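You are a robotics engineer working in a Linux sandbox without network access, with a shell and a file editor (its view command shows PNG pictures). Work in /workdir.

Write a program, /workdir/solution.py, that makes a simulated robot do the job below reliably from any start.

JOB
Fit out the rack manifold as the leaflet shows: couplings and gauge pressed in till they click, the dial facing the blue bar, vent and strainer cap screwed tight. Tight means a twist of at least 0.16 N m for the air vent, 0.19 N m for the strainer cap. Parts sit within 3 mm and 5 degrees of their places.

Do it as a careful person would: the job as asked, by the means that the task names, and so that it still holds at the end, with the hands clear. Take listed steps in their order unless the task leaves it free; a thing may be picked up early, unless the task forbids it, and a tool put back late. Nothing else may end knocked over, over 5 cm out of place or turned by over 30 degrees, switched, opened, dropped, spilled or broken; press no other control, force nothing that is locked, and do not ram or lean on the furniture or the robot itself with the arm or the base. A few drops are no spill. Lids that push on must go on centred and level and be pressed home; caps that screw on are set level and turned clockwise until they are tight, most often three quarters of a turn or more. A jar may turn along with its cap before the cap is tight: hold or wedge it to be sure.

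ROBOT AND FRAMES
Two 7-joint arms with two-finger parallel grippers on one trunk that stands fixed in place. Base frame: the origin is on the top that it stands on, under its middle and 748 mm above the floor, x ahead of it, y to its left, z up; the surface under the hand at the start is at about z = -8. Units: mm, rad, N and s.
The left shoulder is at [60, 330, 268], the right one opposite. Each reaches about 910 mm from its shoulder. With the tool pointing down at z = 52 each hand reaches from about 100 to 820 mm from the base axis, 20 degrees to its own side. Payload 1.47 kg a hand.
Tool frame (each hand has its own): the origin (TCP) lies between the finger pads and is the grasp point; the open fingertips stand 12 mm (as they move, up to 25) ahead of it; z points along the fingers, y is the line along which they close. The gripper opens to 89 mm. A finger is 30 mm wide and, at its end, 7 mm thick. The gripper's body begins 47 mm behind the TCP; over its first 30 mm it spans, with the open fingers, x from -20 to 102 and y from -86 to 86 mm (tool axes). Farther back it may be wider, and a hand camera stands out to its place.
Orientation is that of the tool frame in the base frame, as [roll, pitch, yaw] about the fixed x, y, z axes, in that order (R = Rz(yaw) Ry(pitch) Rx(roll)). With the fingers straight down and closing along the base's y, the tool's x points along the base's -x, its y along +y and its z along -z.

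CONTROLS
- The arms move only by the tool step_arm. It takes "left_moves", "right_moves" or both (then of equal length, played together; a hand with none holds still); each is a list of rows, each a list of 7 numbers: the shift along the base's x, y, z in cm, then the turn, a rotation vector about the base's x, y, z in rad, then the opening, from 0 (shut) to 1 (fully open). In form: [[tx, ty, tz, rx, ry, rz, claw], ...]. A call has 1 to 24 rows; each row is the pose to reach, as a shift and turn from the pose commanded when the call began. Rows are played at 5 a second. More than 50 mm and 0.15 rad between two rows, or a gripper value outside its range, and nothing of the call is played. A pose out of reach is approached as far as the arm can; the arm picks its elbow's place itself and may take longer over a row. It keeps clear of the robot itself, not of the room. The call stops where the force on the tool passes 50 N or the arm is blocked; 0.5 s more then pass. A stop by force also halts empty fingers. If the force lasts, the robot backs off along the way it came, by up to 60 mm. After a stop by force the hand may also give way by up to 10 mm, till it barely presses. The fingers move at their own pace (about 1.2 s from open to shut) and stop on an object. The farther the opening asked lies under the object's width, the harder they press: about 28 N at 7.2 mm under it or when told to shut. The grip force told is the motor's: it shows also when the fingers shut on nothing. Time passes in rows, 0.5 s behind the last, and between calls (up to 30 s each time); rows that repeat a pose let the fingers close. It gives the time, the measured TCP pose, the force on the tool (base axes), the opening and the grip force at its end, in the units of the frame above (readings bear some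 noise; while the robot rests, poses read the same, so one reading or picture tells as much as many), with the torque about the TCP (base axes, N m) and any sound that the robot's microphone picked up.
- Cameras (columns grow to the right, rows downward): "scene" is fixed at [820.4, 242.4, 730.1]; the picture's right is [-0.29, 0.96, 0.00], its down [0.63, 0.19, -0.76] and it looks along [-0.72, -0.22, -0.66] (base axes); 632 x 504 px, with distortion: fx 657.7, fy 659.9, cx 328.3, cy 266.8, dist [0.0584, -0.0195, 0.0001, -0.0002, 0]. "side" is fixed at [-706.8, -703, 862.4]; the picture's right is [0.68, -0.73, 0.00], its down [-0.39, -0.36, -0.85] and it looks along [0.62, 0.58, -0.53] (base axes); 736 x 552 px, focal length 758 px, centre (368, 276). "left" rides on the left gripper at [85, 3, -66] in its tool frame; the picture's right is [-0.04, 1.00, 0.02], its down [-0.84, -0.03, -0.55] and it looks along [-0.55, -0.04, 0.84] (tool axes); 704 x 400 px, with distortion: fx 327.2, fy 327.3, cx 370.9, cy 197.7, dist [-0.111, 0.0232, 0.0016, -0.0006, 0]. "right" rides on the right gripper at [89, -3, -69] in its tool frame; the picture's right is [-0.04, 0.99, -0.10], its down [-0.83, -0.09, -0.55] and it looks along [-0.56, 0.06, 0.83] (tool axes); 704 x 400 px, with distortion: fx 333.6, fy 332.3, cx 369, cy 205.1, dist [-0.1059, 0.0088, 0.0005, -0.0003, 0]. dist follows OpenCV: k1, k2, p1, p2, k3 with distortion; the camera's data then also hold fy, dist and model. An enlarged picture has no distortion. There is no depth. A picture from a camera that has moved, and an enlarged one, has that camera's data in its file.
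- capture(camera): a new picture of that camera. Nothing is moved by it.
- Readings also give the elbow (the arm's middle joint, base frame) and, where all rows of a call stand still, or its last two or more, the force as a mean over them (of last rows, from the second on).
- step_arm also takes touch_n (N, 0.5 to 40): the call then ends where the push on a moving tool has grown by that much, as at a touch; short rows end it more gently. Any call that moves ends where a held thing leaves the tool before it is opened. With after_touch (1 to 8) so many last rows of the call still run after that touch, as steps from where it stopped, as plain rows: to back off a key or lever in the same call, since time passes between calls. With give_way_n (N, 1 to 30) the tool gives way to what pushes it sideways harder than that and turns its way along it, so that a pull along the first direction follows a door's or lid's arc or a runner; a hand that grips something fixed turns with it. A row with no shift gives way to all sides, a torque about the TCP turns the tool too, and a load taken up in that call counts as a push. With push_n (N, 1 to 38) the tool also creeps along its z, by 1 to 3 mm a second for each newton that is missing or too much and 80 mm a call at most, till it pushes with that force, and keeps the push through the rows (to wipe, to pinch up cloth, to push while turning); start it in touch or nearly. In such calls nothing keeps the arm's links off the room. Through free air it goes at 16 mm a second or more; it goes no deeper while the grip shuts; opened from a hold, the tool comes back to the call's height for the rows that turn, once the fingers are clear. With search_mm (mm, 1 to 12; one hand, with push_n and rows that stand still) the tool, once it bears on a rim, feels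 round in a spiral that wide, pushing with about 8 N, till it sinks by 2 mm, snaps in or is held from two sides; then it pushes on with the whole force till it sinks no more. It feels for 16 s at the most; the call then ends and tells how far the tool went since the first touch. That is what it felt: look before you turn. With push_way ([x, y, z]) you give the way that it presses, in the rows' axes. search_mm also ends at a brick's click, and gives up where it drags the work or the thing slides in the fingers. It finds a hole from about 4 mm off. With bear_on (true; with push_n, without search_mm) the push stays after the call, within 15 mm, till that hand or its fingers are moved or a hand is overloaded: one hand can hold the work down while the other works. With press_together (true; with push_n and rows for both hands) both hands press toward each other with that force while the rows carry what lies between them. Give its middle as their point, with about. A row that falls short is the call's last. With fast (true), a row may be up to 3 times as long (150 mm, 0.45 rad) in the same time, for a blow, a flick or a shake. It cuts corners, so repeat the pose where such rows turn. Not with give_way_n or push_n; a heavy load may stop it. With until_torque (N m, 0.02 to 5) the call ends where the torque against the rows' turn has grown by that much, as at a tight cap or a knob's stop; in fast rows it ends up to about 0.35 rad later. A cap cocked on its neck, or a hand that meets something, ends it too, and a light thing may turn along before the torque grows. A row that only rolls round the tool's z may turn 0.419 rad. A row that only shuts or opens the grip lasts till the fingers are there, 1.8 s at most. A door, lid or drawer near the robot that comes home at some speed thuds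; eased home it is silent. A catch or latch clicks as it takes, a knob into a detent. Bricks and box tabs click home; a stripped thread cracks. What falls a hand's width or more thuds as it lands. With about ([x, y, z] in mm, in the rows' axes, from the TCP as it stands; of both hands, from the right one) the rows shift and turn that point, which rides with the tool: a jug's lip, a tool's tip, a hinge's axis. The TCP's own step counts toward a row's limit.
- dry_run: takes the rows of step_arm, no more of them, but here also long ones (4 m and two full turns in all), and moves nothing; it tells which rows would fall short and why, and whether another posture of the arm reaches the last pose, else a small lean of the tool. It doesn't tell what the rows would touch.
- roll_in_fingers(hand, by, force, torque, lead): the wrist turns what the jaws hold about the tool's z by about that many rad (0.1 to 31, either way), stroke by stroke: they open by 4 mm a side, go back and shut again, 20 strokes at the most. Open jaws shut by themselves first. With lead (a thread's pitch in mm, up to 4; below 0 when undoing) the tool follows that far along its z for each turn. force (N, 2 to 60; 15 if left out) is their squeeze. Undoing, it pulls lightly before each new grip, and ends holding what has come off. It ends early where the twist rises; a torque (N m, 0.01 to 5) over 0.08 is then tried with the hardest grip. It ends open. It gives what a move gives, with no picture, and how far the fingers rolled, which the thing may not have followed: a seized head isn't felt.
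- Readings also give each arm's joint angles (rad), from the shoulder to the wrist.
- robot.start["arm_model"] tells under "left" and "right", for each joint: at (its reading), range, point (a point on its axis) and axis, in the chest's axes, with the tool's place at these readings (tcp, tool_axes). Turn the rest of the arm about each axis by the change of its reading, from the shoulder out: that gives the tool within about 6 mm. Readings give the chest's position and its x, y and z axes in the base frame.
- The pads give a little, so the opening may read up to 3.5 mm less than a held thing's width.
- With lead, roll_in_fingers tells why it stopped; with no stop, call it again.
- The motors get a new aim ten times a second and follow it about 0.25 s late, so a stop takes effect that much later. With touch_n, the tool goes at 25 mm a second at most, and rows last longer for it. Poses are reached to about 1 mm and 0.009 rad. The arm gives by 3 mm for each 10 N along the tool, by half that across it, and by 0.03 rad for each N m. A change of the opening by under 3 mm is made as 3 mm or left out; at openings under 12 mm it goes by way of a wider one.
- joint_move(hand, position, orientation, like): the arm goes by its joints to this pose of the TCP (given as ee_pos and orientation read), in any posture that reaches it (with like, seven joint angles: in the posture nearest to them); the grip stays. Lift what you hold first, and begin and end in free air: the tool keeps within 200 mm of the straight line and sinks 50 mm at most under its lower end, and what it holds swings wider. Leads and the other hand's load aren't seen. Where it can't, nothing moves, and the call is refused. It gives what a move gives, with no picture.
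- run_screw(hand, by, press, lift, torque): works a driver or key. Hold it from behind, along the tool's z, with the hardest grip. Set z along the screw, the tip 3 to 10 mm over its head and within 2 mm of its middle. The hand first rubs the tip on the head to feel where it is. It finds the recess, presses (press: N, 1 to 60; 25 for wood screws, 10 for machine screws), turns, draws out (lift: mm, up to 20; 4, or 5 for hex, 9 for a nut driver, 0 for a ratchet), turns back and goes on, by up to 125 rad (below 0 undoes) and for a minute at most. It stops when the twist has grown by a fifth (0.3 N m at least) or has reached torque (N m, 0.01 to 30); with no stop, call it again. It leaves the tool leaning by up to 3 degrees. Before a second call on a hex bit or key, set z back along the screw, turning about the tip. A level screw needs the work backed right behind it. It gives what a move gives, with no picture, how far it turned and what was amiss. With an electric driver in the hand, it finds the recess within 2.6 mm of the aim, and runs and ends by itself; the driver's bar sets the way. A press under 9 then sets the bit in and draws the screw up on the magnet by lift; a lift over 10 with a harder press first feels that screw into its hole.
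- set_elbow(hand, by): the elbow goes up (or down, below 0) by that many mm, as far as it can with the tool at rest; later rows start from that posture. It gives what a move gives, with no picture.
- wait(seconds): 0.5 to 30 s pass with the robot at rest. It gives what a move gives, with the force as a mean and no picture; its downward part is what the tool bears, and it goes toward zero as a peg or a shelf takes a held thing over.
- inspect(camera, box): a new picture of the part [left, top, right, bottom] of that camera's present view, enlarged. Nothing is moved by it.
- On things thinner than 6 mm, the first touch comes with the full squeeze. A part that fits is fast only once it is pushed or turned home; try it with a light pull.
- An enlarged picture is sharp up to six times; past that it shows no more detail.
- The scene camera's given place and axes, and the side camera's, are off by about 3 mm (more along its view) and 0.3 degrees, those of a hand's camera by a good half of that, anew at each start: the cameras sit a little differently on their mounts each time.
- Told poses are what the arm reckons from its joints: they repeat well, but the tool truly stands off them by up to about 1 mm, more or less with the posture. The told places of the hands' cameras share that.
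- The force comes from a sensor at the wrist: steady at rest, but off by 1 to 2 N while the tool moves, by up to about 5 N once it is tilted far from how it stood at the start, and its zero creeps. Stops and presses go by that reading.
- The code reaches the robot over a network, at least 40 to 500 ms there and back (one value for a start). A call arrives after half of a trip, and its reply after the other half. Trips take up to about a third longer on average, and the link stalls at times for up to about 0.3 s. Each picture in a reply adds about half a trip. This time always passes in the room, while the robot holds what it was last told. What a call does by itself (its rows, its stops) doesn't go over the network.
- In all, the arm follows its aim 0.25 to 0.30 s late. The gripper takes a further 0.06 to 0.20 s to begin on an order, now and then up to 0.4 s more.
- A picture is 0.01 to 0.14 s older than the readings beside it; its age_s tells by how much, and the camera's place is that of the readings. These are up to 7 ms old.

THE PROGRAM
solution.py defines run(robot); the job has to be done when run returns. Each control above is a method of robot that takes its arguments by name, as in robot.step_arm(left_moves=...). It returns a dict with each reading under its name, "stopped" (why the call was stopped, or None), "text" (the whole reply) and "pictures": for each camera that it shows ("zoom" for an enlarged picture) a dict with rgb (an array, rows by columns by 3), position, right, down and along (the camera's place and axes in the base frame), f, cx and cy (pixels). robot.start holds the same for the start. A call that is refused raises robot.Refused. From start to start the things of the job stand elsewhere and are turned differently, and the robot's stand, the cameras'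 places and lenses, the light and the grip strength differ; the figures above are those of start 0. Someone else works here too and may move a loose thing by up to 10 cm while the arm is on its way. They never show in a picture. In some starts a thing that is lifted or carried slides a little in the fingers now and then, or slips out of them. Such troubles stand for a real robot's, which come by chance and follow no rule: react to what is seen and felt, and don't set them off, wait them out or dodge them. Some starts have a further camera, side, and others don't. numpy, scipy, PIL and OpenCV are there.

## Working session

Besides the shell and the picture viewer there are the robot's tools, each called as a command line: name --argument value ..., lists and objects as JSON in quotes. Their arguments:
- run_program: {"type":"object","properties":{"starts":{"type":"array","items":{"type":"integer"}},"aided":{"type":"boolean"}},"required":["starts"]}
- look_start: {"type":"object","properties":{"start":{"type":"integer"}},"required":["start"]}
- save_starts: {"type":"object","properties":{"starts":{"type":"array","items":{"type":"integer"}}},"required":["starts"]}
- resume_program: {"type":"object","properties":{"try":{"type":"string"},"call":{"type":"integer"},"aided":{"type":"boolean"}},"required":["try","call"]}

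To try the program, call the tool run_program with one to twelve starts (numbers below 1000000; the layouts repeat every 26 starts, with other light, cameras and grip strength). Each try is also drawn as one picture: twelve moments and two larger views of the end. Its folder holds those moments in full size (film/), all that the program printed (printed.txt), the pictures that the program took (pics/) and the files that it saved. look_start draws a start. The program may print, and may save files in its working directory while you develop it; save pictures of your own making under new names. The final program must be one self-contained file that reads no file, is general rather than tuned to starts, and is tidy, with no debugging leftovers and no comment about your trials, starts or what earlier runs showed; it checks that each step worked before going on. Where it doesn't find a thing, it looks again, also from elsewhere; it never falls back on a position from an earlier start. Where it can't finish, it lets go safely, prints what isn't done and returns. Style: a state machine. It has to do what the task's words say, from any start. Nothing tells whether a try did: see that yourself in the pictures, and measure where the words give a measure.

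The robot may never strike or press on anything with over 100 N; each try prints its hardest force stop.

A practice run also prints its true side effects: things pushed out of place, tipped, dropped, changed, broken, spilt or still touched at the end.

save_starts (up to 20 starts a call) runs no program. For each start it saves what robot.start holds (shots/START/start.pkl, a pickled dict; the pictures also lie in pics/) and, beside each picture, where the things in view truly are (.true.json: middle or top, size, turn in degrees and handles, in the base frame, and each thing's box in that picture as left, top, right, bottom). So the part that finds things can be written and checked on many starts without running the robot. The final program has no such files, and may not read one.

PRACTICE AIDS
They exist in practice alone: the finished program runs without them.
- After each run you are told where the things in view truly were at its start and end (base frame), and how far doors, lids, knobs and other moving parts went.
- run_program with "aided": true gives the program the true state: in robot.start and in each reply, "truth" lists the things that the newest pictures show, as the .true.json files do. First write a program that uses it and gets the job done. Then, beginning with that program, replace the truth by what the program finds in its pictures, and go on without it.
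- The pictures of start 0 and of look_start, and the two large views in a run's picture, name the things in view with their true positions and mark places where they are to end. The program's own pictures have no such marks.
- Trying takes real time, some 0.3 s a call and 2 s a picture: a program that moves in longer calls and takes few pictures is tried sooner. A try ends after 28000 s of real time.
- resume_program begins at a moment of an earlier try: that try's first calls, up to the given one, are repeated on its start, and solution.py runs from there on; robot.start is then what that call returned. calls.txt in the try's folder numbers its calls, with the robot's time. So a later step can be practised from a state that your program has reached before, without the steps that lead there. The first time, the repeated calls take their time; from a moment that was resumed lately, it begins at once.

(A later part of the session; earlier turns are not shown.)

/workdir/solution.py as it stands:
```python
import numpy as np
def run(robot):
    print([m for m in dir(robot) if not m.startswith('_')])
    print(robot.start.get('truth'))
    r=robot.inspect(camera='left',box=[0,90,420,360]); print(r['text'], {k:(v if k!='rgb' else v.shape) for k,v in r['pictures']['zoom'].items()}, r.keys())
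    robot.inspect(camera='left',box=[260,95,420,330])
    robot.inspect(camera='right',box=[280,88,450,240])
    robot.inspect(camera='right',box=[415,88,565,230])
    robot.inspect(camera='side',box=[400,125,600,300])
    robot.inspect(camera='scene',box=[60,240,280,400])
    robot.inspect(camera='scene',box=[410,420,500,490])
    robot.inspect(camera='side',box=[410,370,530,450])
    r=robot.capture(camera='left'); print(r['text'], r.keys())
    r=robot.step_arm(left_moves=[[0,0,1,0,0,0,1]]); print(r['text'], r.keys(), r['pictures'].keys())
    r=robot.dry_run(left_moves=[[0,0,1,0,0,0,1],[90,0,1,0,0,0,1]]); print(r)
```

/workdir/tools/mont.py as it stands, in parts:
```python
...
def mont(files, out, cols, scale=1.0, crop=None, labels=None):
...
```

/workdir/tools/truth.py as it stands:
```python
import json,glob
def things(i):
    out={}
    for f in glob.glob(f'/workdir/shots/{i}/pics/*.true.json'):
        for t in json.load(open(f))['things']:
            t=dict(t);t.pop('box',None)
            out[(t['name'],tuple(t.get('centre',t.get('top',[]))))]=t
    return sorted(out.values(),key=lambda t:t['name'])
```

View /workdir/view/m1.png

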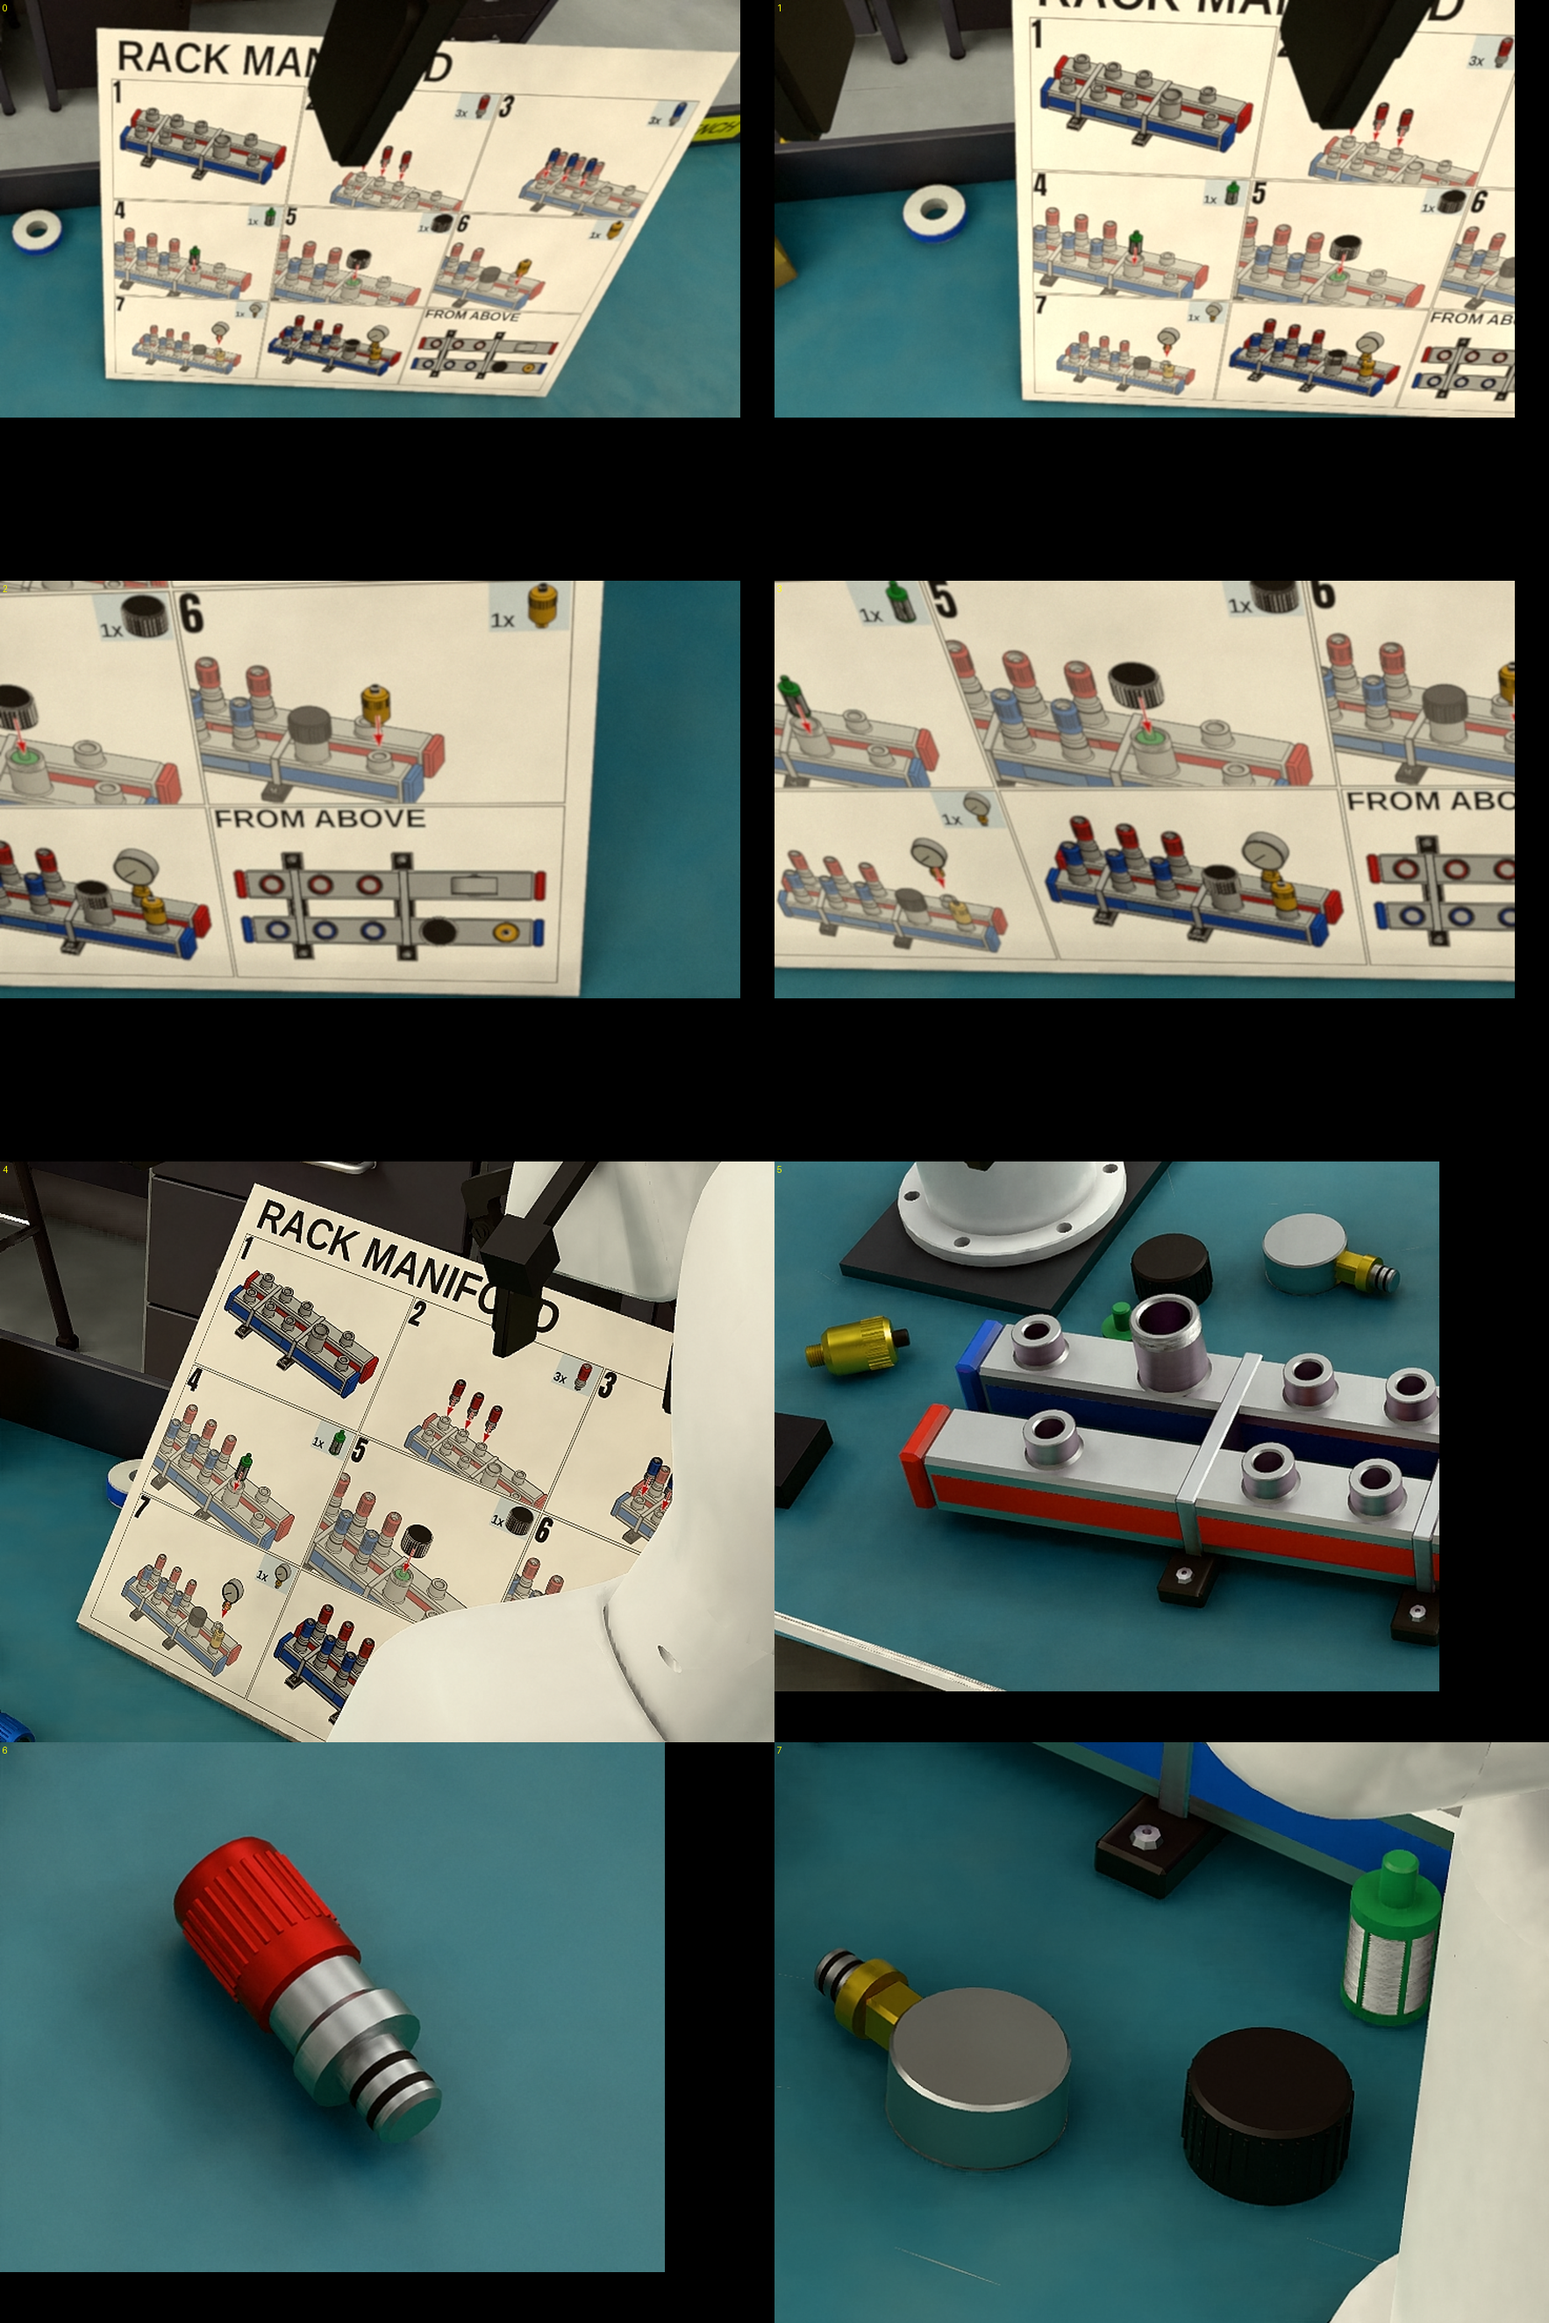

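```bash
cd /workdir && cat > tools/cam.py <<'E'
import numpy as np, cv2, json, pickle
from PIL import Image
def load(path):
    d=json.load(open(path.replace('.png','.json')))
    d={k:(np.array(v) if isinstance(v,list) else v) for k,v in d.items()}
    d['rgb']=np.array(Image.open(path).convert('RGB')); return d
def project(p,X):
    X=np.asarray(X,float); d=X-p['position']
    z=d@p['along']; x=d@p['right']/z; y=d@p['down']/z
    if 'dist' in p:
        k1,k2,p1,p2,k3=p['dist']; r2=x*x+y*y; g=1+k1*r2+k2*r2**2+k3*r2**3
        x,y=x*g+2*p1*x*y+p2*(r2+2*x*x), y*g+p1*(r2+2*y*y)+2*p2*x*y
    return np.stack([p['f']*x+p['cx'],p.get('fy',p['f'])*y+p['cy']],-1)
def ray(p,uv):
    uv=np.asarray(uv,float)
    x=(uv[...,0]-p['cx'])/p['f']; y=(uv[...,1]-p['cy'])/p.get('fy',p['f'])
    if 'dist' in p:
        xy=cv2.undistortPoints(np.stack([x,y],-1).reshape(-1,1,2),np.eye(3),np.array(p['dist'],float)).reshape(uv.shape); x,y=xy[...,0],xy[...,1]
    return x[...,None]*p['right']+y[...,None]*p['down']+p['along']
def rect(p,O,U,V,w,h):
    i,j=np.meshgrid(np.arange(w),np.arange(h))
    X=np.asarray(O,float)+i[...,None]*np.asarray(U,float)+j[...,None]*np.asarray(V,float)
    uv=(project(p,X)-0.5).astype(np.float32)
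    return cv2.remap(p['rgb'],uv[...,0],uv[...,1],cv2.INTER_CUBIC)
E
cat > tools/leaf.py <<'E'
import sys; sys.path.insert(0,'/workdir/tools')
from cam import *; from truth import *; from mont import mont
ims=[];labs=[]
for i in map(int,sys.argv[1:]):
    L=[t for t in things(i) if 'leaf' in t['name']]
    if not L: continue
    L=L[0]; d=pickle.load(open(f'shots/{i}/start.pkl','rb'))
    a=np.radians(L['yaw']); u=np.array([np.cos(a),np.sin(a),0]); b=np.array([-u[1],u[0],0])
    W,D,H=L['size']; c=np.array(L['centre'])
    bl=c-u*W/2-b*D/2-[0,0,H/2]; up=b*H*np.tan(np.radians(30))+[0,0,H]
    best=None
    for n,p in d['pictures'].items():
        im=rect(p,bl+up,u*W/380,-up/280,380,280)
        nrm=np.cross(u,up);nrm/=np.linalg.norm(nrm); v=p['position']-c; dist=np.linalg.norm(v)
        if n in('left','right'): s=((im.min(2)>120).mean())**3*p['f']/dist*(v@nrm/dist)
        else: s=((im.min(2)>120).mean())**3*p['f']/dist*(v@nrm/dist)*.4
        if best is None or s>best[0]: best=(s,im)
    ims.append(best[1]);labs.append(i)
mont(ims,'view/m1.png',5,1.0,labels=labs)
E
python3 tools/leaf.py $(seq 0 25)
```

```text
(no output)
```

View /workdir/view/m1.png

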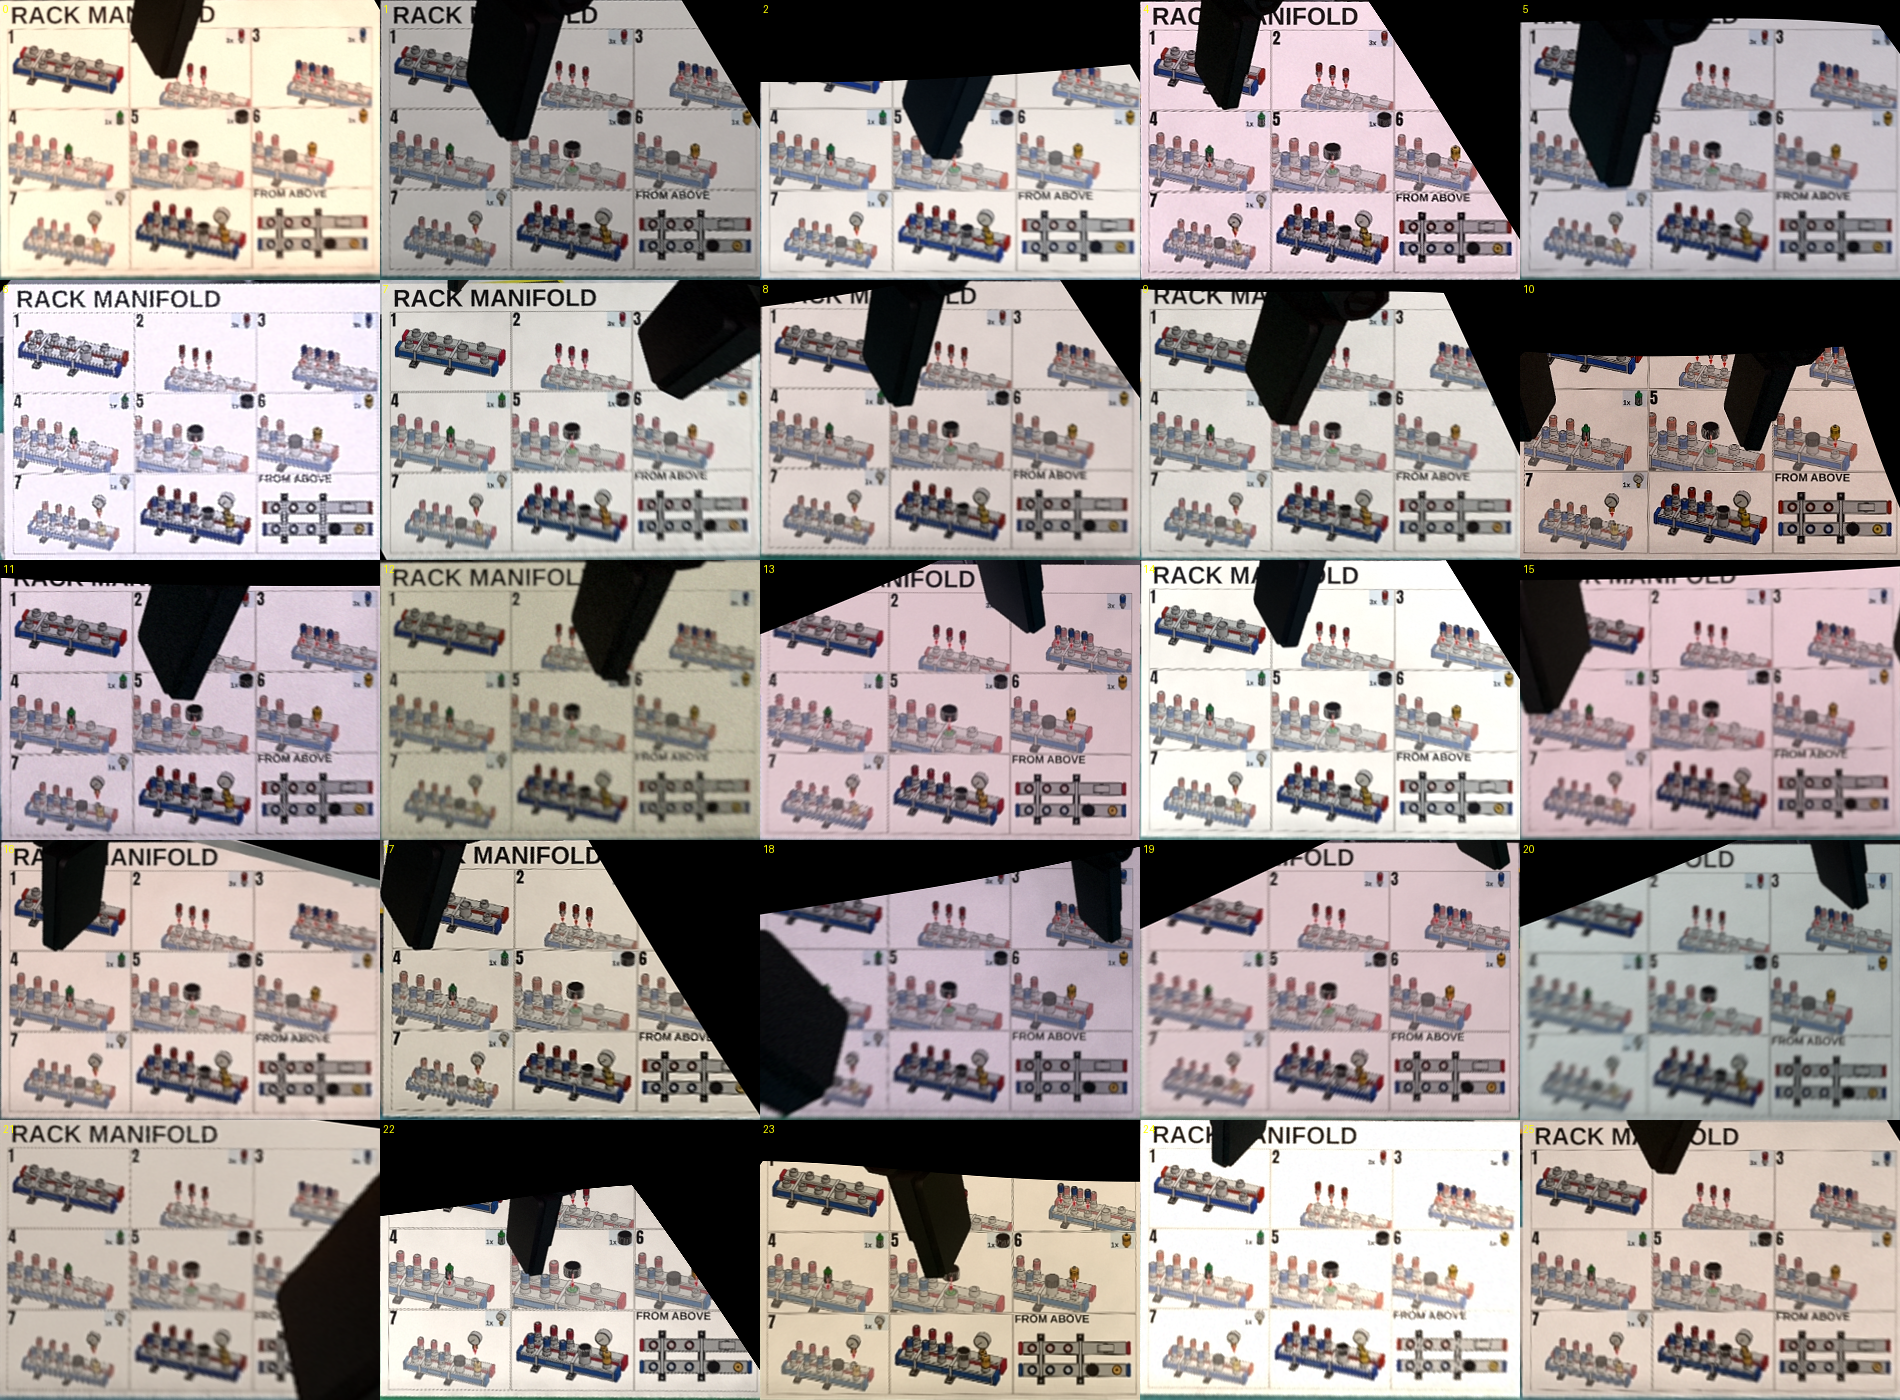

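save_starts --starts '[26,52,78,27,53,30,56,32,58,37,39,65,33,42,46,47]'

```text
shots/26: start.pkl, pics/000_scene.true.json, pics/000_right.true.json, pics/000_left.true.json, pics/000_side.true.json
shots/52: start.pkl, pics/000_scene.true.json, pics/000_right.true.json, pics/000_left.true.json, pics/000_side.true.json
shots/78: start.pkl, pics/000_scene.true.json, pics/000_right.true.json, pics/000_left.true.json, pics/000_side.true.json
shots/27: start.pkl, pics/000_scene.true.json, pics/000_right.true.json, pics/000_left.true.json, pics/000_side.true.json
shots/53: start.pkl, pics/000_scene.true.json, pics/000_right.true.json, pics/000_left.true.json, pics/000_side.true.json
shots/30: start.pkl, pics/000_scene.true.json, pics/000_right.true.json, pics/000_left.true.json, pics/000_side.true.json
shots/56: start.pkl, pics/000_scene.true.json, pics/000_right.true.json, pics/000_left.true.json, pics/000_side.true.json
shots/32: start.pkl, pics/000_scene.true.json, pics/000_right.true.json, pics/000_left.true.json, pics/000_side.true.json
shots/58: start.pkl, pics/000_scene.true.json, pics/000_right.true.json, pics/000_left.true.json, pics/000_side.true.json
shots/37: start.pkl, pics/000_scene.true.json, pics/000_right.true.json, pics/000_left.true.json, pics/000_side.true.json
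shots/39: start.pkl, pics/000_scene.true.json, pics/000_right.true.json, pics/000_left.true.json, pics/000_side.true.json
shots/65: start.pkl, pics/000_scene.true.json, pics/000_right.true.json, pics/000_left.true.json, pics/000_side.true.json
shots/33: start.pkl, pics/000_scene.true.json, pics/000_right.true.json, pics/000_left.true.json, pics/000_side.true.json
shots/42: start.pkl, pics/000_scene.true.json, pics/000_right.true.json, pics/000_left.true.json, pics/000_side.true.json
shots/46: start.pkl, pics/000_scene.true.json, pics/000_right.true.json, pics/000_left.true.json, pics/000_side.true.json
shots/47: start.pkl, pics/000_scene.true.json, pics/000_right.true.json, pics/000_left.true.json, pics/000_side.true.json
```

```bash
cd /workdir && python3 -c "
import sys,pickle; sys.path.insert(0,'tools')
from truth import *
ab={'air vent':'V','blue port coupling':'b','red port coupling':'r','manifold leaflet':'L','mesh strainer':'S','push-in gauge':'G','strainer cap':'C','thread tape roll':'T','parts carton':'K'}
for i in [0,26,52,78,1,27,53,4,30,56,6,32,58,11,37,13,39,65,7,33,16,42,20,46,21,47]:
    d=pickle.load(open(f'shots/{i}/start.pkl','rb'))
    print(i,' '.join('%s%s(%d,%d)'%(ab.get(t['name'],t['name']),'^' if t['tilt']!=90 and t['name'][0] in 'abrp' or (t['tilt']!=0 and 'strainer' in t['name']) else '',*t['centre'][:2]) for t in things(i) if t['name'] not in('thread tape roll',)), [(t['yaw'],t['size'][0]) for t in things(i) if 'leaf' in t['name']], things(i)[0]['size'][2], 'side' in d['pictures'])
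print()
for i in range(26):
  for t in things(i):
    if t['name'][0] in 'abrp' and 'carton' not in t['name'] and (t['tilt']!=90 or t['foot_top_z'][1]-t['foot_top_z'][0]>min(t['size'])+2): print(i,t)
"
```

```text
0 V(200,-343) b(120,71) b(263,164) b(106,-14) L(481,-8) S(165,-204) G(62,-134) r(318,253) r(269,379) r(39,236) C(97,-213) [(-95.0, 431.0)] 51.0 True
26 V(200,-343) b(120,71) b(263,164) b(106,-14) L(481,-8) S(165,-204) G(62,-134) r(319,253) r(269,379) r(39,236) C(97,-213) [(-95.0, 431.0)] 51.0 True
52 V(200,-343) b(120,71) b(263,164) b(106,-14) L(481,-8) S(165,-204) G(62,-134) r(319,253) r(269,379) r(39,236) C(97,-213) [(-95.0, 431.0)] 51.0 True
78 V(200,-343) b(120,71) b(263,164) b(106,-14) L(481,-8) S(165,-204) K(515,494) G(62,-134) r(319,253) r(269,379) r(39,236) C(97,-213) [(-95.0, 431.0)] 51.0 True
1 V(432,-569) b(149,-299) b(397,-302) b(400,-367) L(564,-286) S(248,-501) G(119,-449) r(425,-152) r(314,-147) r(199,97) C(178,-546) [(-99.0, 392.0)] 51.0 True
27 V(432,-569) b(149,-299) b(397,-302) b(400,-367) L(564,-286) S(248,-501) K^(698,190) G(119,-449) r(425,-152) r(314,-147) r(199,97) C(178,-546) [(-99.0, 392.0)] 51.0 True
53 V(432,-569) b(149,-299) b(397,-302) b(400,-367) L(564,-286) S(248,-501) G(119,-449) r(425,-152) r(314,-147) r(199,97) C(178,-546) [(-99.0, 392.0)] 51.0 True
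4 V(63,-226) b(171,164) b(416,-10) b(97,-111) L(575,-264) S(191,-48) K^(663,277) G^(323,-465) r(422,-141) r(503,142) r(137,-245) C(174,-588) [(-101.0, 434.0)] 52.0 True
30 V(63,-226) b(171,164) b(416,-10) b(97,-111) L(575,-264) S(191,-48) K^(663,277) G^(323,-465) r(422,-141) r(503,142) r(137,-245) C(174,-588) [(-101.0, 434.0)] 52.0 True
56 V(63,-226) b(171,164) b(416,-10) b(97,-111) L(575,-264) S(191,-48) G^(323,-465) r(422,-141) r(503,142) r(137,-245) C(174,-588) [(-101.0, 434.0)] 52.0 True
6 V(552,-109) b(606,111) b(585,214) b(429,101) L(582,-261) S(334,-57) G(315,198) r(750,-104) r(869,115) r(770,123) C(316,82) [(178.0, 391.0)] 52.0 True
32 V(552,-109) b(606,111) b(585,214) b(429,101) L(582,-261) S(334,-57) G(315,198) r(750,-104) r(869,115) r(770,123) C(316,82) [(178.0, 391.0)] 52.0 True
58 V(552,-109) b(606,111) b(585,214) b(429,101) L(582,-261) S(334,-57) G(315,198) r(750,-104) r(869,115) r(770,123) C(316,82) [(178.0, 391.0)] 52.0 True
11 V(419,-349) b^(290,-80) b(44,88) b(404,-36) L(572,-234) S(198,-432) G^(338,-423) r(142,91) r(122,-220) r(447,92) C(83,-547) [(-85.0, 403.0)] 52.0 True
37 V(419,-349) b^(290,-80) b(44,88) b(404,-36) L(572,-234) S(198,-432) K^(582,282) G^(338,-423) r(142,91) r(122,-220) r(447,92) C(83,-547) [(-85.0, 403.0)] 52.0 True
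13 V(17,120) b(205,286) b(585,240) b(360,411) L(559,20) S(244,314) G(178,213) r(308,349) r(525,466) r(484,621) [(-140.0, 412.0)] 52.0 True
39 V(17,120) b(205,286) b(585,240) b(360,411) L(559,20) S(244,314) G(178,213) r(308,349) r(525,466) r(484,621) C(112,-148) [(-140.0, 412.0)] 52.0 True
65 V(17,120) b(205,286) b(585,240) b(360,411) L(559,20) S(244,314) G(178,213) r(308,349) r(525,466) r(484,621) C(112,-148) [(-140.0, 412.0)] 52.0 True
7 V(220,-288) b(121,-13) b(213,109) b(319,-29) L(529,-38) S(584,-295) G(320,-292) r(146,180) r(265,48) r(157,-203) C(365,-426) [(-56.0, 408.0)] 51.0 True
33 V(220,-288) b(121,-13) b(213,109) b(319,-29) L(529,-38) S(584,-295) G(320,-292) r(146,180) r(265,48) r(157,-203) C(365,-426) [(-56.0, 408.0)] 51.0 True
16 V(751,-428) b(351,114) b(166,-253) b(343,-35) L(612,-20) S(355,-315) G(572,-604) r(257,78) r(435,-79) r(229,-180) C(705,-353) [(-50.0, 414.0)] 55.0 True
42 V(751,-428) b(351,114) b(166,-253) b(343,-35) L(612,-20) S(355,-315) G(572,-604) r(257,78) r(435,-79) r(229,-180) C(705,-353) [(-50.0, 414.0)] 55.0 True
20 V(39,202) b(619,259) b(262,389) b(454,148) L(614,54) S(202,251) G(353,69) r(350,416) r(756,446) r(750,326) C(330,321) [(-138.0, 449.0)] 52.0 True
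46 V(39,202) b(619,259) b(262,389) b(454,148) L(614,54) S(202,251) G(353,69) r(350,416) r(756,446) r(750,326) C(330,321) [(-138.0, 449.0)] 52.0 True
21 V(463,-178) b(350,71) b(85,139) b(158,-236) L(640,-60) S(501,-308) G(412,-105) r(428,-355) r(250,145) r(364,1) C(258,-190) [(-53.0, 407.0)] 53.0 True
47 V(463,-178) b(350,71) b(85,139) b(158,-236) L(640,-60) S(501,-308) G(412,-105) r(428,-355) r(250,145) r(364,1) C(258,-190) [(-53.0, 407.0)] 53.0 True

4 {'name': 'push-in gauge', 'centre': [323.0, -465.0, 30.0], 'size': [46.0, 22.0, 80.0], 'yaw': 102.0, 'tilt': 0, 'foot_top_z': [-10.0, 70.0]}
5 {'name': 'red port coupling', 'centre': [436.0, -344.0, 2.0], 'size': [23.0, 23.0, 56.0], 'yaw': 35.0, 'tilt': 90, 'foot_top_z': [-12.0, 16.0]}
5 {'name': 'red port coupling', 'centre': [252.0, -155.0, 2.0], 'size': [23.0, 23.0, 56.0], 'yaw': -131.0, 'tilt': 90, 'foot_top_z': [-12.0, 16.0]}
8 {'name': 'red port coupling', 'centre': [306.0, -24.0, 3.0], 'size': [24.0, 24.0, 58.0], 'yaw': 91.0, 'tilt': 90, 'foot_top_z': [-14.0, 19.0]}
8 {'name': 'red port coupling', 'centre': [371.0, -33.0, 3.0], 'size': [24.0, 24.0, 58.0], 'yaw': 57.0, 'tilt': 90, 'foot_top_z': [-12.0, 17.0]}
11 {'name': 'blue port coupling', 'centre': [290.0, -80.0, 27.0], 'size': [23.0, 23.0, 56.0], 'yaw': 110.0, 'tilt': 0, 'foot_top_z': [0.0, 55.0]}
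11 {'name': 'push-in gauge', 'centre': [338.0, -423.0, 39.0], 'size': [46.0, 22.0, 79.0], 'yaw': 5.0, 'tilt': 0, 'foot_top_z': [0.0, 79.0]}
12 {'name': 'air vent', 'centre': [349.0, -496.0, 6.0], 'size': [27.0, 27.0, 51.0], 'yaw': -158.0, 'tilt': 90, 'foot_top_z': [-13.0, 25.0]}
12 {'name': 'red port coupling', 'centre': [253.0, 15.0, 4.0], 'size': [22.0, 22.0, 55.0], 'yaw': 35.0, 'tilt': 90, 'foot_top_z': [-10.0, 18.0]}
15 {'name': 'blue port coupling', 'centre': [397.0, -79.0, 27.0], 'size': [24.0, 24.0, 58.0], 'yaw': -122.0, 'tilt': 0, 'foot_top_z': [-2.0, 56.0]}
```

```bash
cd /workdir && mkdir -p exp && cat > exp/base.py <<'E'
import numpy as np, cv2, pickle
from scipy.spatial.transform import Rotation as Rot
def unit(v):
    v=np.asarray(v,float); return v/np.linalg.norm(v)
def frame(z,x):
    z=unit(z); x=np.asarray(x,float); x=unit(x-z*(x@z)); return np.stack([x,np.cross(z,x),z],1)
def fk(m,q):
    R=np.eye(3); t=np.zeros(3)
    for a,p,q0,qi in zip(m['axis'],m['point'],m['at'],q):
        Ri=Rot.from_rotvec(unit(a)*(qi-q0)).as_matrix(); p=np.array(p)
        t=t+R@(p-Ri@p); R=R@Ri
    return R@np.array(m['tcp'])+t, R@np.array(m['tool_axes']).T
class B:
    def __init__(s,robot):
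        s.r=robot; s.s=dict(robot.start); s.cmd={h:s.pose(h) for h in('left','right')}
        s.claw={h:min(1,s.s[h+'_width']/88.7) for h in('left','right')}; s.log=[]
        s.cam={}
        for h in s.cmd:
            if h in robot.start['pictures']:
                c=robot.start['pictures'][h]; p,R=s.pose(h)
                s.cam[h]=(R.T@(c['position']-p), R.T@np.stack([c['right'],c['down'],c['along']],1))
    def pose(s,h): return np.array(s.s[h+'_ee_pos']),Rot.from_euler('xyz',s.s[h+'_orientation']).as_matrix()
    def note(s,h,r,tag=''):
        s.s.update(r)
        known=('stopped','text','time','truth','pictures','chest')
        ex={k:v for k,v in r.items() if not k.startswith(known+('left_','right_')) and 'joints allow' not in k}
        print(tag,h,r.get('time'),r[h+'_ee_pos'],'F',r[h+'_force'],'T',r[h+'_ft_torque'],'w',r[h+'_width'],r[h+'_gripper_force'],'q',r[h+'_joint angles'],r['stopped'] or '',ex or '')
        s.log.append((h,r[h+'_joint angles'],r[h+'_ee_pos'],r[h+'_orientation']))
    def move(s,h,p=None,R=None,w=None,step=40,turn=0.12,hold=0,tag='',**kw):
        p0,R0=s.cmd[h]; p=p0 if p is None else np.array(p,float); R=R0 if R is None else R
        if w is not None: s.claw[h]=float(np.clip(w/88.7,0,1))
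        rv=Rot.from_matrix(R@R0.T).as_rotvec(); n=max(1,int(np.ceil(max(np.linalg.norm(p-p0)/step,np.linalg.norm(rv)/turn))))
        fr=[(i+1)/n for i in range(n)]+[1]*hold; f0=0
        while fr:
            ch,fr=fr[:24],fr[24:]
            rows=[[*map(float,(p-p0)*(f-f0)/10),*map(float,rv*(f-f0)),s.claw[h]] for f in ch]; f0=ch[-1]
            r=s.r.step_arm(**{h+'_moves':rows},**kw); s.note(h,r,tag)
            if r['stopped']: s.cmd[h]=s.pose(h); return r
        s.cmd[h]=(p,R) if not kw.get('push_n') else s.pose(h); return r
    def jm(s,h,p,R,like=None):
        kw={} if like is None else dict(like=list(map(float,like)))
        r=s.r.joint_move(hand=h,position=list(map(float,p)),orientation=list(map(float,Rot.from_matrix(R).as_euler('xyz'))),**kw); s.note(h,r,'jm'); s.cmd[h]=(np.array(p,float),R); return r
    def view_pose(s,h,eye,target,down):
        al=unit(np.array(target,float)-eye); d=np.array(down,float); d=unit(d-al*(d@al)); C=np.stack([np.cross(d,al),d,al],1)
        c,Rc=s.cam[h]; R=C@Rc.T; R=Rot.from_matrix(R).as_matrix(); return np.array(eye)-R@c,R
    def camnow(s,name):
        c=dict(s.r.start['pictures'][name])
        if name in s.cam:
            p,R=s.pose(name); o,Rc=s.cam[name]; C=R@Rc
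            c.update(position=p+R@o,right=C[:,0],down=C[:,1],along=C[:,2])
        return c
    def zoom(s,name,X,rad):
        c=s.camnow(name); d=np.array(X)-c['position']; z=d@c['along']; x,y=d@c['right']/z,d@c['down']/z
        if 'dist' in c: r2=x*x+y*y; g=1+c['dist'][0]*r2+c['dist'][1]*r2*r2; x*=g;y*=g
        u,v=c['f']*x+c['cx'],c['f']*y+c['cy']; k=c['f']*rad/z; H,W=c['rgb'].shape[:2]
        return s.r.inspect(camera=name,box=[int(max(0,u-k)),int(max(0,v-k)),int(min(W,u+k)),int(min(H,v+k))])['pictures']['zoom']
E
cat > exp/e1.py <<'E'
def run(robot):
    b=B(robot); S=robot.start['pictures']['scene']['position']
    P=np.array([330.,230,290]); v=unit(S-P)
    b.move('left',P,frame([0,0,-1]-v*(-v[2]),-v))
    for w in (88.7,45,22,0):
        b.move('left',w=w,hold=3); b.zoom('scene',P-b.cmd['left'][1][:,2]*35,75)
    b.zoom('scene',P-b.cmd['left'][1][:,2]*120,170)
    y=v; z=unit(np.array([0,0,-1.])-y*(-y[2])); 
    b.move('left',P,frame(z,np.cross(y,z)))
    b.zoom('scene',P,38); b.zoom('scene',P-z*100,150)
    b.move('left',w=88.7,hold=3); b.zoom('scene',P,38)
    b.move('left',[350,200,366],frame([0,0,-1],[-1,0,0]))
    for eye,t in (([240,-100,330],[240,-100,0]),([140,-100,300],[240,-100,50]),([240,-250,300],[240,-100,50]),([220,-30,300],[240,-100,50])):
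        b.move('right',*b.view_pose('right',np.array(eye,float),t,[1,0,0])); robot.capture(camera='right')
        b.zoom('right',[235,-180,60],65); b.zoom('right',[245,-40,60],65)
    m=robot.start['arm_model']
    for h,q,p,o in b.log:
        pp,R=fk(m[h],q); print(h,np.round(pp+robot.start['chest position']-p,1),np.round(Rot.from_matrix(R@Rot.from_euler('xyz',o).as_matrix().T).as_rotvec(),4))
E
cat exp/base.py exp/e1.py > solution.py
```

```text
(no output)
```

run_program --starts '[0]'

```text
start 0: the program ran to its end; ended at 32 s after 32 calls; force stops 0; side effects: none; picture: runs/005_start0/film.png
truly, at the start (base frame, mm): mesh strainer middle [165.0, -204.0, 16.0], turned 114.0 degrees; blue port coupling middle [120.0, 71.0, 3.0], turned 153.0 degrees; blue port coupling middle [263.0, 164.0, 3.0], turned 79.0 degrees; blue port coupling middle [106.0, -14.0, 3.0], turned 46.0 degrees; red port coupling middle [318.0, 253.0, 3.0], turned 46.0 degrees; red port coupling middle [269.0, 379.0, 3.0], turned 96.0 degrees; red port coupling middle [39.0, 236.0, 3.0], turned 109.0 degrees; strainer cap middle [97.0, -213.0, 4.0], turned -113.0 degrees; air vent middle [200.0, -343.0, 5.0], turned -55.0 degrees; push-in gauge middle [62.0, -134.0, 2.0], turned -7.0 degrees; manifold leaflet middle [481.0, -8.0, 128.0], turned -95.0 degrees; thread tape roll middle [577.0, 299.0, -1.0], turned -106.0 degrees
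truly, at the end (base frame, mm): mesh strainer middle [165.0, -204.0, 16.0], turned 114.0 degrees; blue port coupling middle [120.0, 71.0, 3.0], turned 153.0 degrees; blue port coupling middle [263.0, 164.0, 3.0], turned 79.0 degrees; blue port coupling middle [106.0, -14.0, 3.0], turned 46.0 degrees; red port coupling middle [318.0, 253.0, 3.0], turned 46.0 degrees; red port coupling middle [269.0, 379.0, 3.0], turned 96.0 degrees; red port coupling middle [39.0, 236.0, 3.0], turned 109.0 degrees; strainer cap middle [97.0, -213.0, 4.0], turned -113.0 degrees; air vent middle [200.0, -343.0, 5.0], turned -55.0 degrees; push-in gauge middle [62.0, -134.0, 2.0], turned -7.0 degrees; manifold leaflet middle [481.0, -8.0, 128.0], turned -95.0 degrees; thread tape roll middle [577.0, 299.0, -1.0], turned -106.0 degrees
 left 2.1 [330.8, 229.6, 289.6] F [-1.3, -1.2, -0.8] T [0.14, -0.21, 0.13] w 88.7 0.0 q [0.696, -1.286, -0.058, 2.96, -0.621, 0.949, -2.218]  
 left 3.6 [330.8, 229.5, 289.7] F [-1.2, -1.2, -0.8] T [0.13, -0.2, 0.13] w 88.7 0.0 q [0.698, -1.285, -0.059, 2.958, -0.62, 0.951, -2.22]  
 left 6.0 [330.4, 230.4, 290.0] F [-1.3, -1.2, -0.8] T [0.12, -0.22, 0.12] w 45.3 0.1 q [0.698, -1.29, -0.061, 2.96, -0.62, 0.953, -2.222]  
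 left 8.1 [330.4, 230.4, 290.0] F [-1.3, -1.3, -0.9] T [0.14, -0.22, 0.13] w 22.3 0.0 q [0.698, -1.29, -0.061, 2.96, -0.621, 0.953, -2.222]  
 left 10.3 [330.4, 230.4, 290.0] F [-1.3, -1.2, -0.8] T [0.13, -0.21, 0.12] w 0.0 20.5 q [0.698, -1.29, -0.061, 2.96, -0.621, 0.953, -2.222]  
 left 14.3 [330.0, 230.2, 290.3] F [-1.0, -1.5, -0.5] T [0.14, -0.18, 0.15] w 0.0 19.8 q [2.639, -1.974, -0.319, 2.815, -1.464, 2.683, -3.072]  
 left 17.5 [330.1, 230.2, 290.0] F [-1.4, -1.3, -0.5] T [0.13, -0.2, 0.13] w 88.7 0.1 q [2.637, -1.963, -0.33, 2.812, -1.463, 2.684, -3.06]  
 left 21.3 [350.0, 199.8, 366.1] F [-0.4, -0.4, -0.1] T [0.05, -0.05, 0.0] w 88.7 0.0 q [2.386, -1.424, -0.648, 1.997, -0.915, 2.293, -1.564]  
 right 23.1 [275.3, -99.7, 224.6] F [-0.6, 0.3, -0.2] T [-0.04, -0.03, 0.02] w 88.7 0.0 q [1.114, -0.079, -0.478, 2.14, 0.225, 1.614, -2.62]  
 right 25.4 [212.3, -99.7, 213.7] F [0.0, 0.1, -0.4] T [-0.01, 0.02, 0.01] w 88.7 0.0 q [1.147, -0.503, -0.216, 2.519, 0.012, 1.309, -2.224]  
 right 28.0 [275.4, -195.3, 209.2] F [-0.3, 1.3, -1.3] T [-0.06, 0.1, 0.07] w 88.7 0.2 q [1.203, -0.564, -0.962, 2.482, 0.12, 1.438, -2.993]  
 right 30.9 [263.9, -56.6, 200.6] F [-0.7, 0.1, 0.0] T [-0.02, -0.07, 0.04] w 88.7 0.0 q [1.506, 0.143, -0.71, 1.998, 0.199, 1.658, -2.409]  
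left [0.1 0.5 0.3] [-0.0013  0.0016  0.0015]
left [-0.   0.4  0.5] [-0.0008 -0.0006 -0.0004]
left [ 0.1  0.2 -0. ] [-0.0017 -0.0004 -0.0004]
left [0.1 0.3 0. ] [-0.0009 -0.0011 -0.0005]
left [0.1 0.3 0. ] [-0.0009 -0.0011 -0.0005]
left [ 0.2  0.9 -0.2] [-0.0009  0.0007  0.0012]
left [0.2 0.3 0.1] [-0.0015 -0.0003 -0.0003]
left [0.5 0.3 0. ] [ 0.0007 -0.0018  0.0007]
right [0.1 0.8 0.7] [ 0.     -0.0011  0.0012]
right [0.2 0.8 0.3] [ 0.0009 -0.0015  0.0015]
right [0.4 0.5 0.6] [ 0.0008  0.0002 -0.0008]
right [0.1 0.3 0.1] [-0.     -0.0002  0.0004]
```

```bash
cd /workdir && ls runs/005_start0/pics/*.png | xargs -n1 basename | tr '\n' ' ' && cat >> tools/cam.py <<'E'
def grid(p,O,U,V,ur,vr,k,step=10):
    """plane picture with a mm grid; U,V unit vectors; k px/mm"""
    O,U,V=map(lambda a:np.asarray(a,float),(O,U,V))
    w,h=int((ur[1]-ur[0])*k),int((vr[1]-vr[0])*k)
    im=rect(p,O+U*ur[0]+V*vr[0],U/k,V/k,w,h)
    im=(255*(im/255.)**0.55).astype(np.uint8); g=im.copy()
    for u in range(int(np.ceil(ur[0]/step))*step,int(ur[1]),step):
        x=int((u-ur[0])*k); cv2.line(g,(x,0),(x,h),(255,0,255) if u==0 else (255,255,0),1)
    for v in range(int(np.ceil(vr[0]/step))*step,int(vr[1]),step):
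        y=int((v-vr[0])*k); cv2.line(g,(0,y),(w,y),(255,0,255) if v==0 else (255,255,0),1)
    im=cv2.addWeighted(im,.65,g,.35,0)
    for u in range(int(np.ceil(ur[0]/step))*step,int(ur[1]),step): cv2.putText(im,str(u),(int((u-ur[0])*k)+1,10),0,.35,(255,0,0),1)
    for v in range(int(np.ceil(vr[0]/step))*step,int(vr[1]),step): cv2.putText(im,str(v),(0,int((v-vr[0])*k)-1),0,.35,(255,0,0),1)
    return im
def hcat(ims):
    h=max(i.shape[0] for i in ims); return np.hstack([np.pad(i,((0,h-i.shape[0]),(0,2),(0,0))) for i in ims])
def vcat(ims):
    w=max(i.shape[1] for i in ims); return np.vstack([np.pad(i,((0,2),(0,w-i.shape[1]),(0,0))) for i in ims])
def save(im,n='m1'): Image.fromarray(im).save(f'/workdir/view/{n}.png')
E
python3 - <<'E'
import sys; sys.path[:0]=['tools','exp']
from cam import *; from base import *
P=np.array([330.3,230.3,290]); S=np.array([820.4,242.4,730.1]); v=unit(S-P)
R=frame([0,0,-1]-v*(-v[2]),-v)
L=lambda i:load(f'runs/005_start0/pics/{i:03d}_zoom.png')
a=[grid(L(i),P,R[:,1],R[:,2],(-10,95),(-90,35),4) for i in (1,2,3,4)]
z=R[:,2]; x=np.cross(v,z)
b=[grid(L(6),P+v*3,x,z,(-30,30),(-40,35),6,5),grid(L(8),P+v*47,x,z,(-30,30),(-40,35),6,5),grid(L(7),P,x,z,(-100,140),(-260,40),1.7,20),grid(L(5),P,R[:,1],z,(-120,120),(-280,40),1.6,20)]
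save(vcat([hcat(a),hcat(b)]))
E
```

```text
000_left.png 000_right.png 000_scene.png 000_side.png 003_zoom.png 006_zoom.png 008_zoom.png 010_zoom.png 011_zoom.png 014_zoom.png 015_zoom.png 017_zoom.png 021_right.png 022_zoom.png 023_zoom.png 025_right.png 026_zoom.png 027_zoom.png 030_right.png 031_zoom.png 032_zoom.png 034_right.png 035_zoom.png 036_zoom.png Traceback (most recent call last):
  File "<stdin>", line 6, in <module>
  File "<stdin>", line 5, in <lambda>
  File "/workdir/tools/cam.py", line 4, in load
    d=json.load(open(path.replace('.png','.json')))
                ~~~~^^^^^^^^^^^^^^^^^^^^^^^^^^^^^^
FileNotFoundError: [Errno 2] No such file or directory: 'runs/005_start0/pics/001_zoom.json'
```

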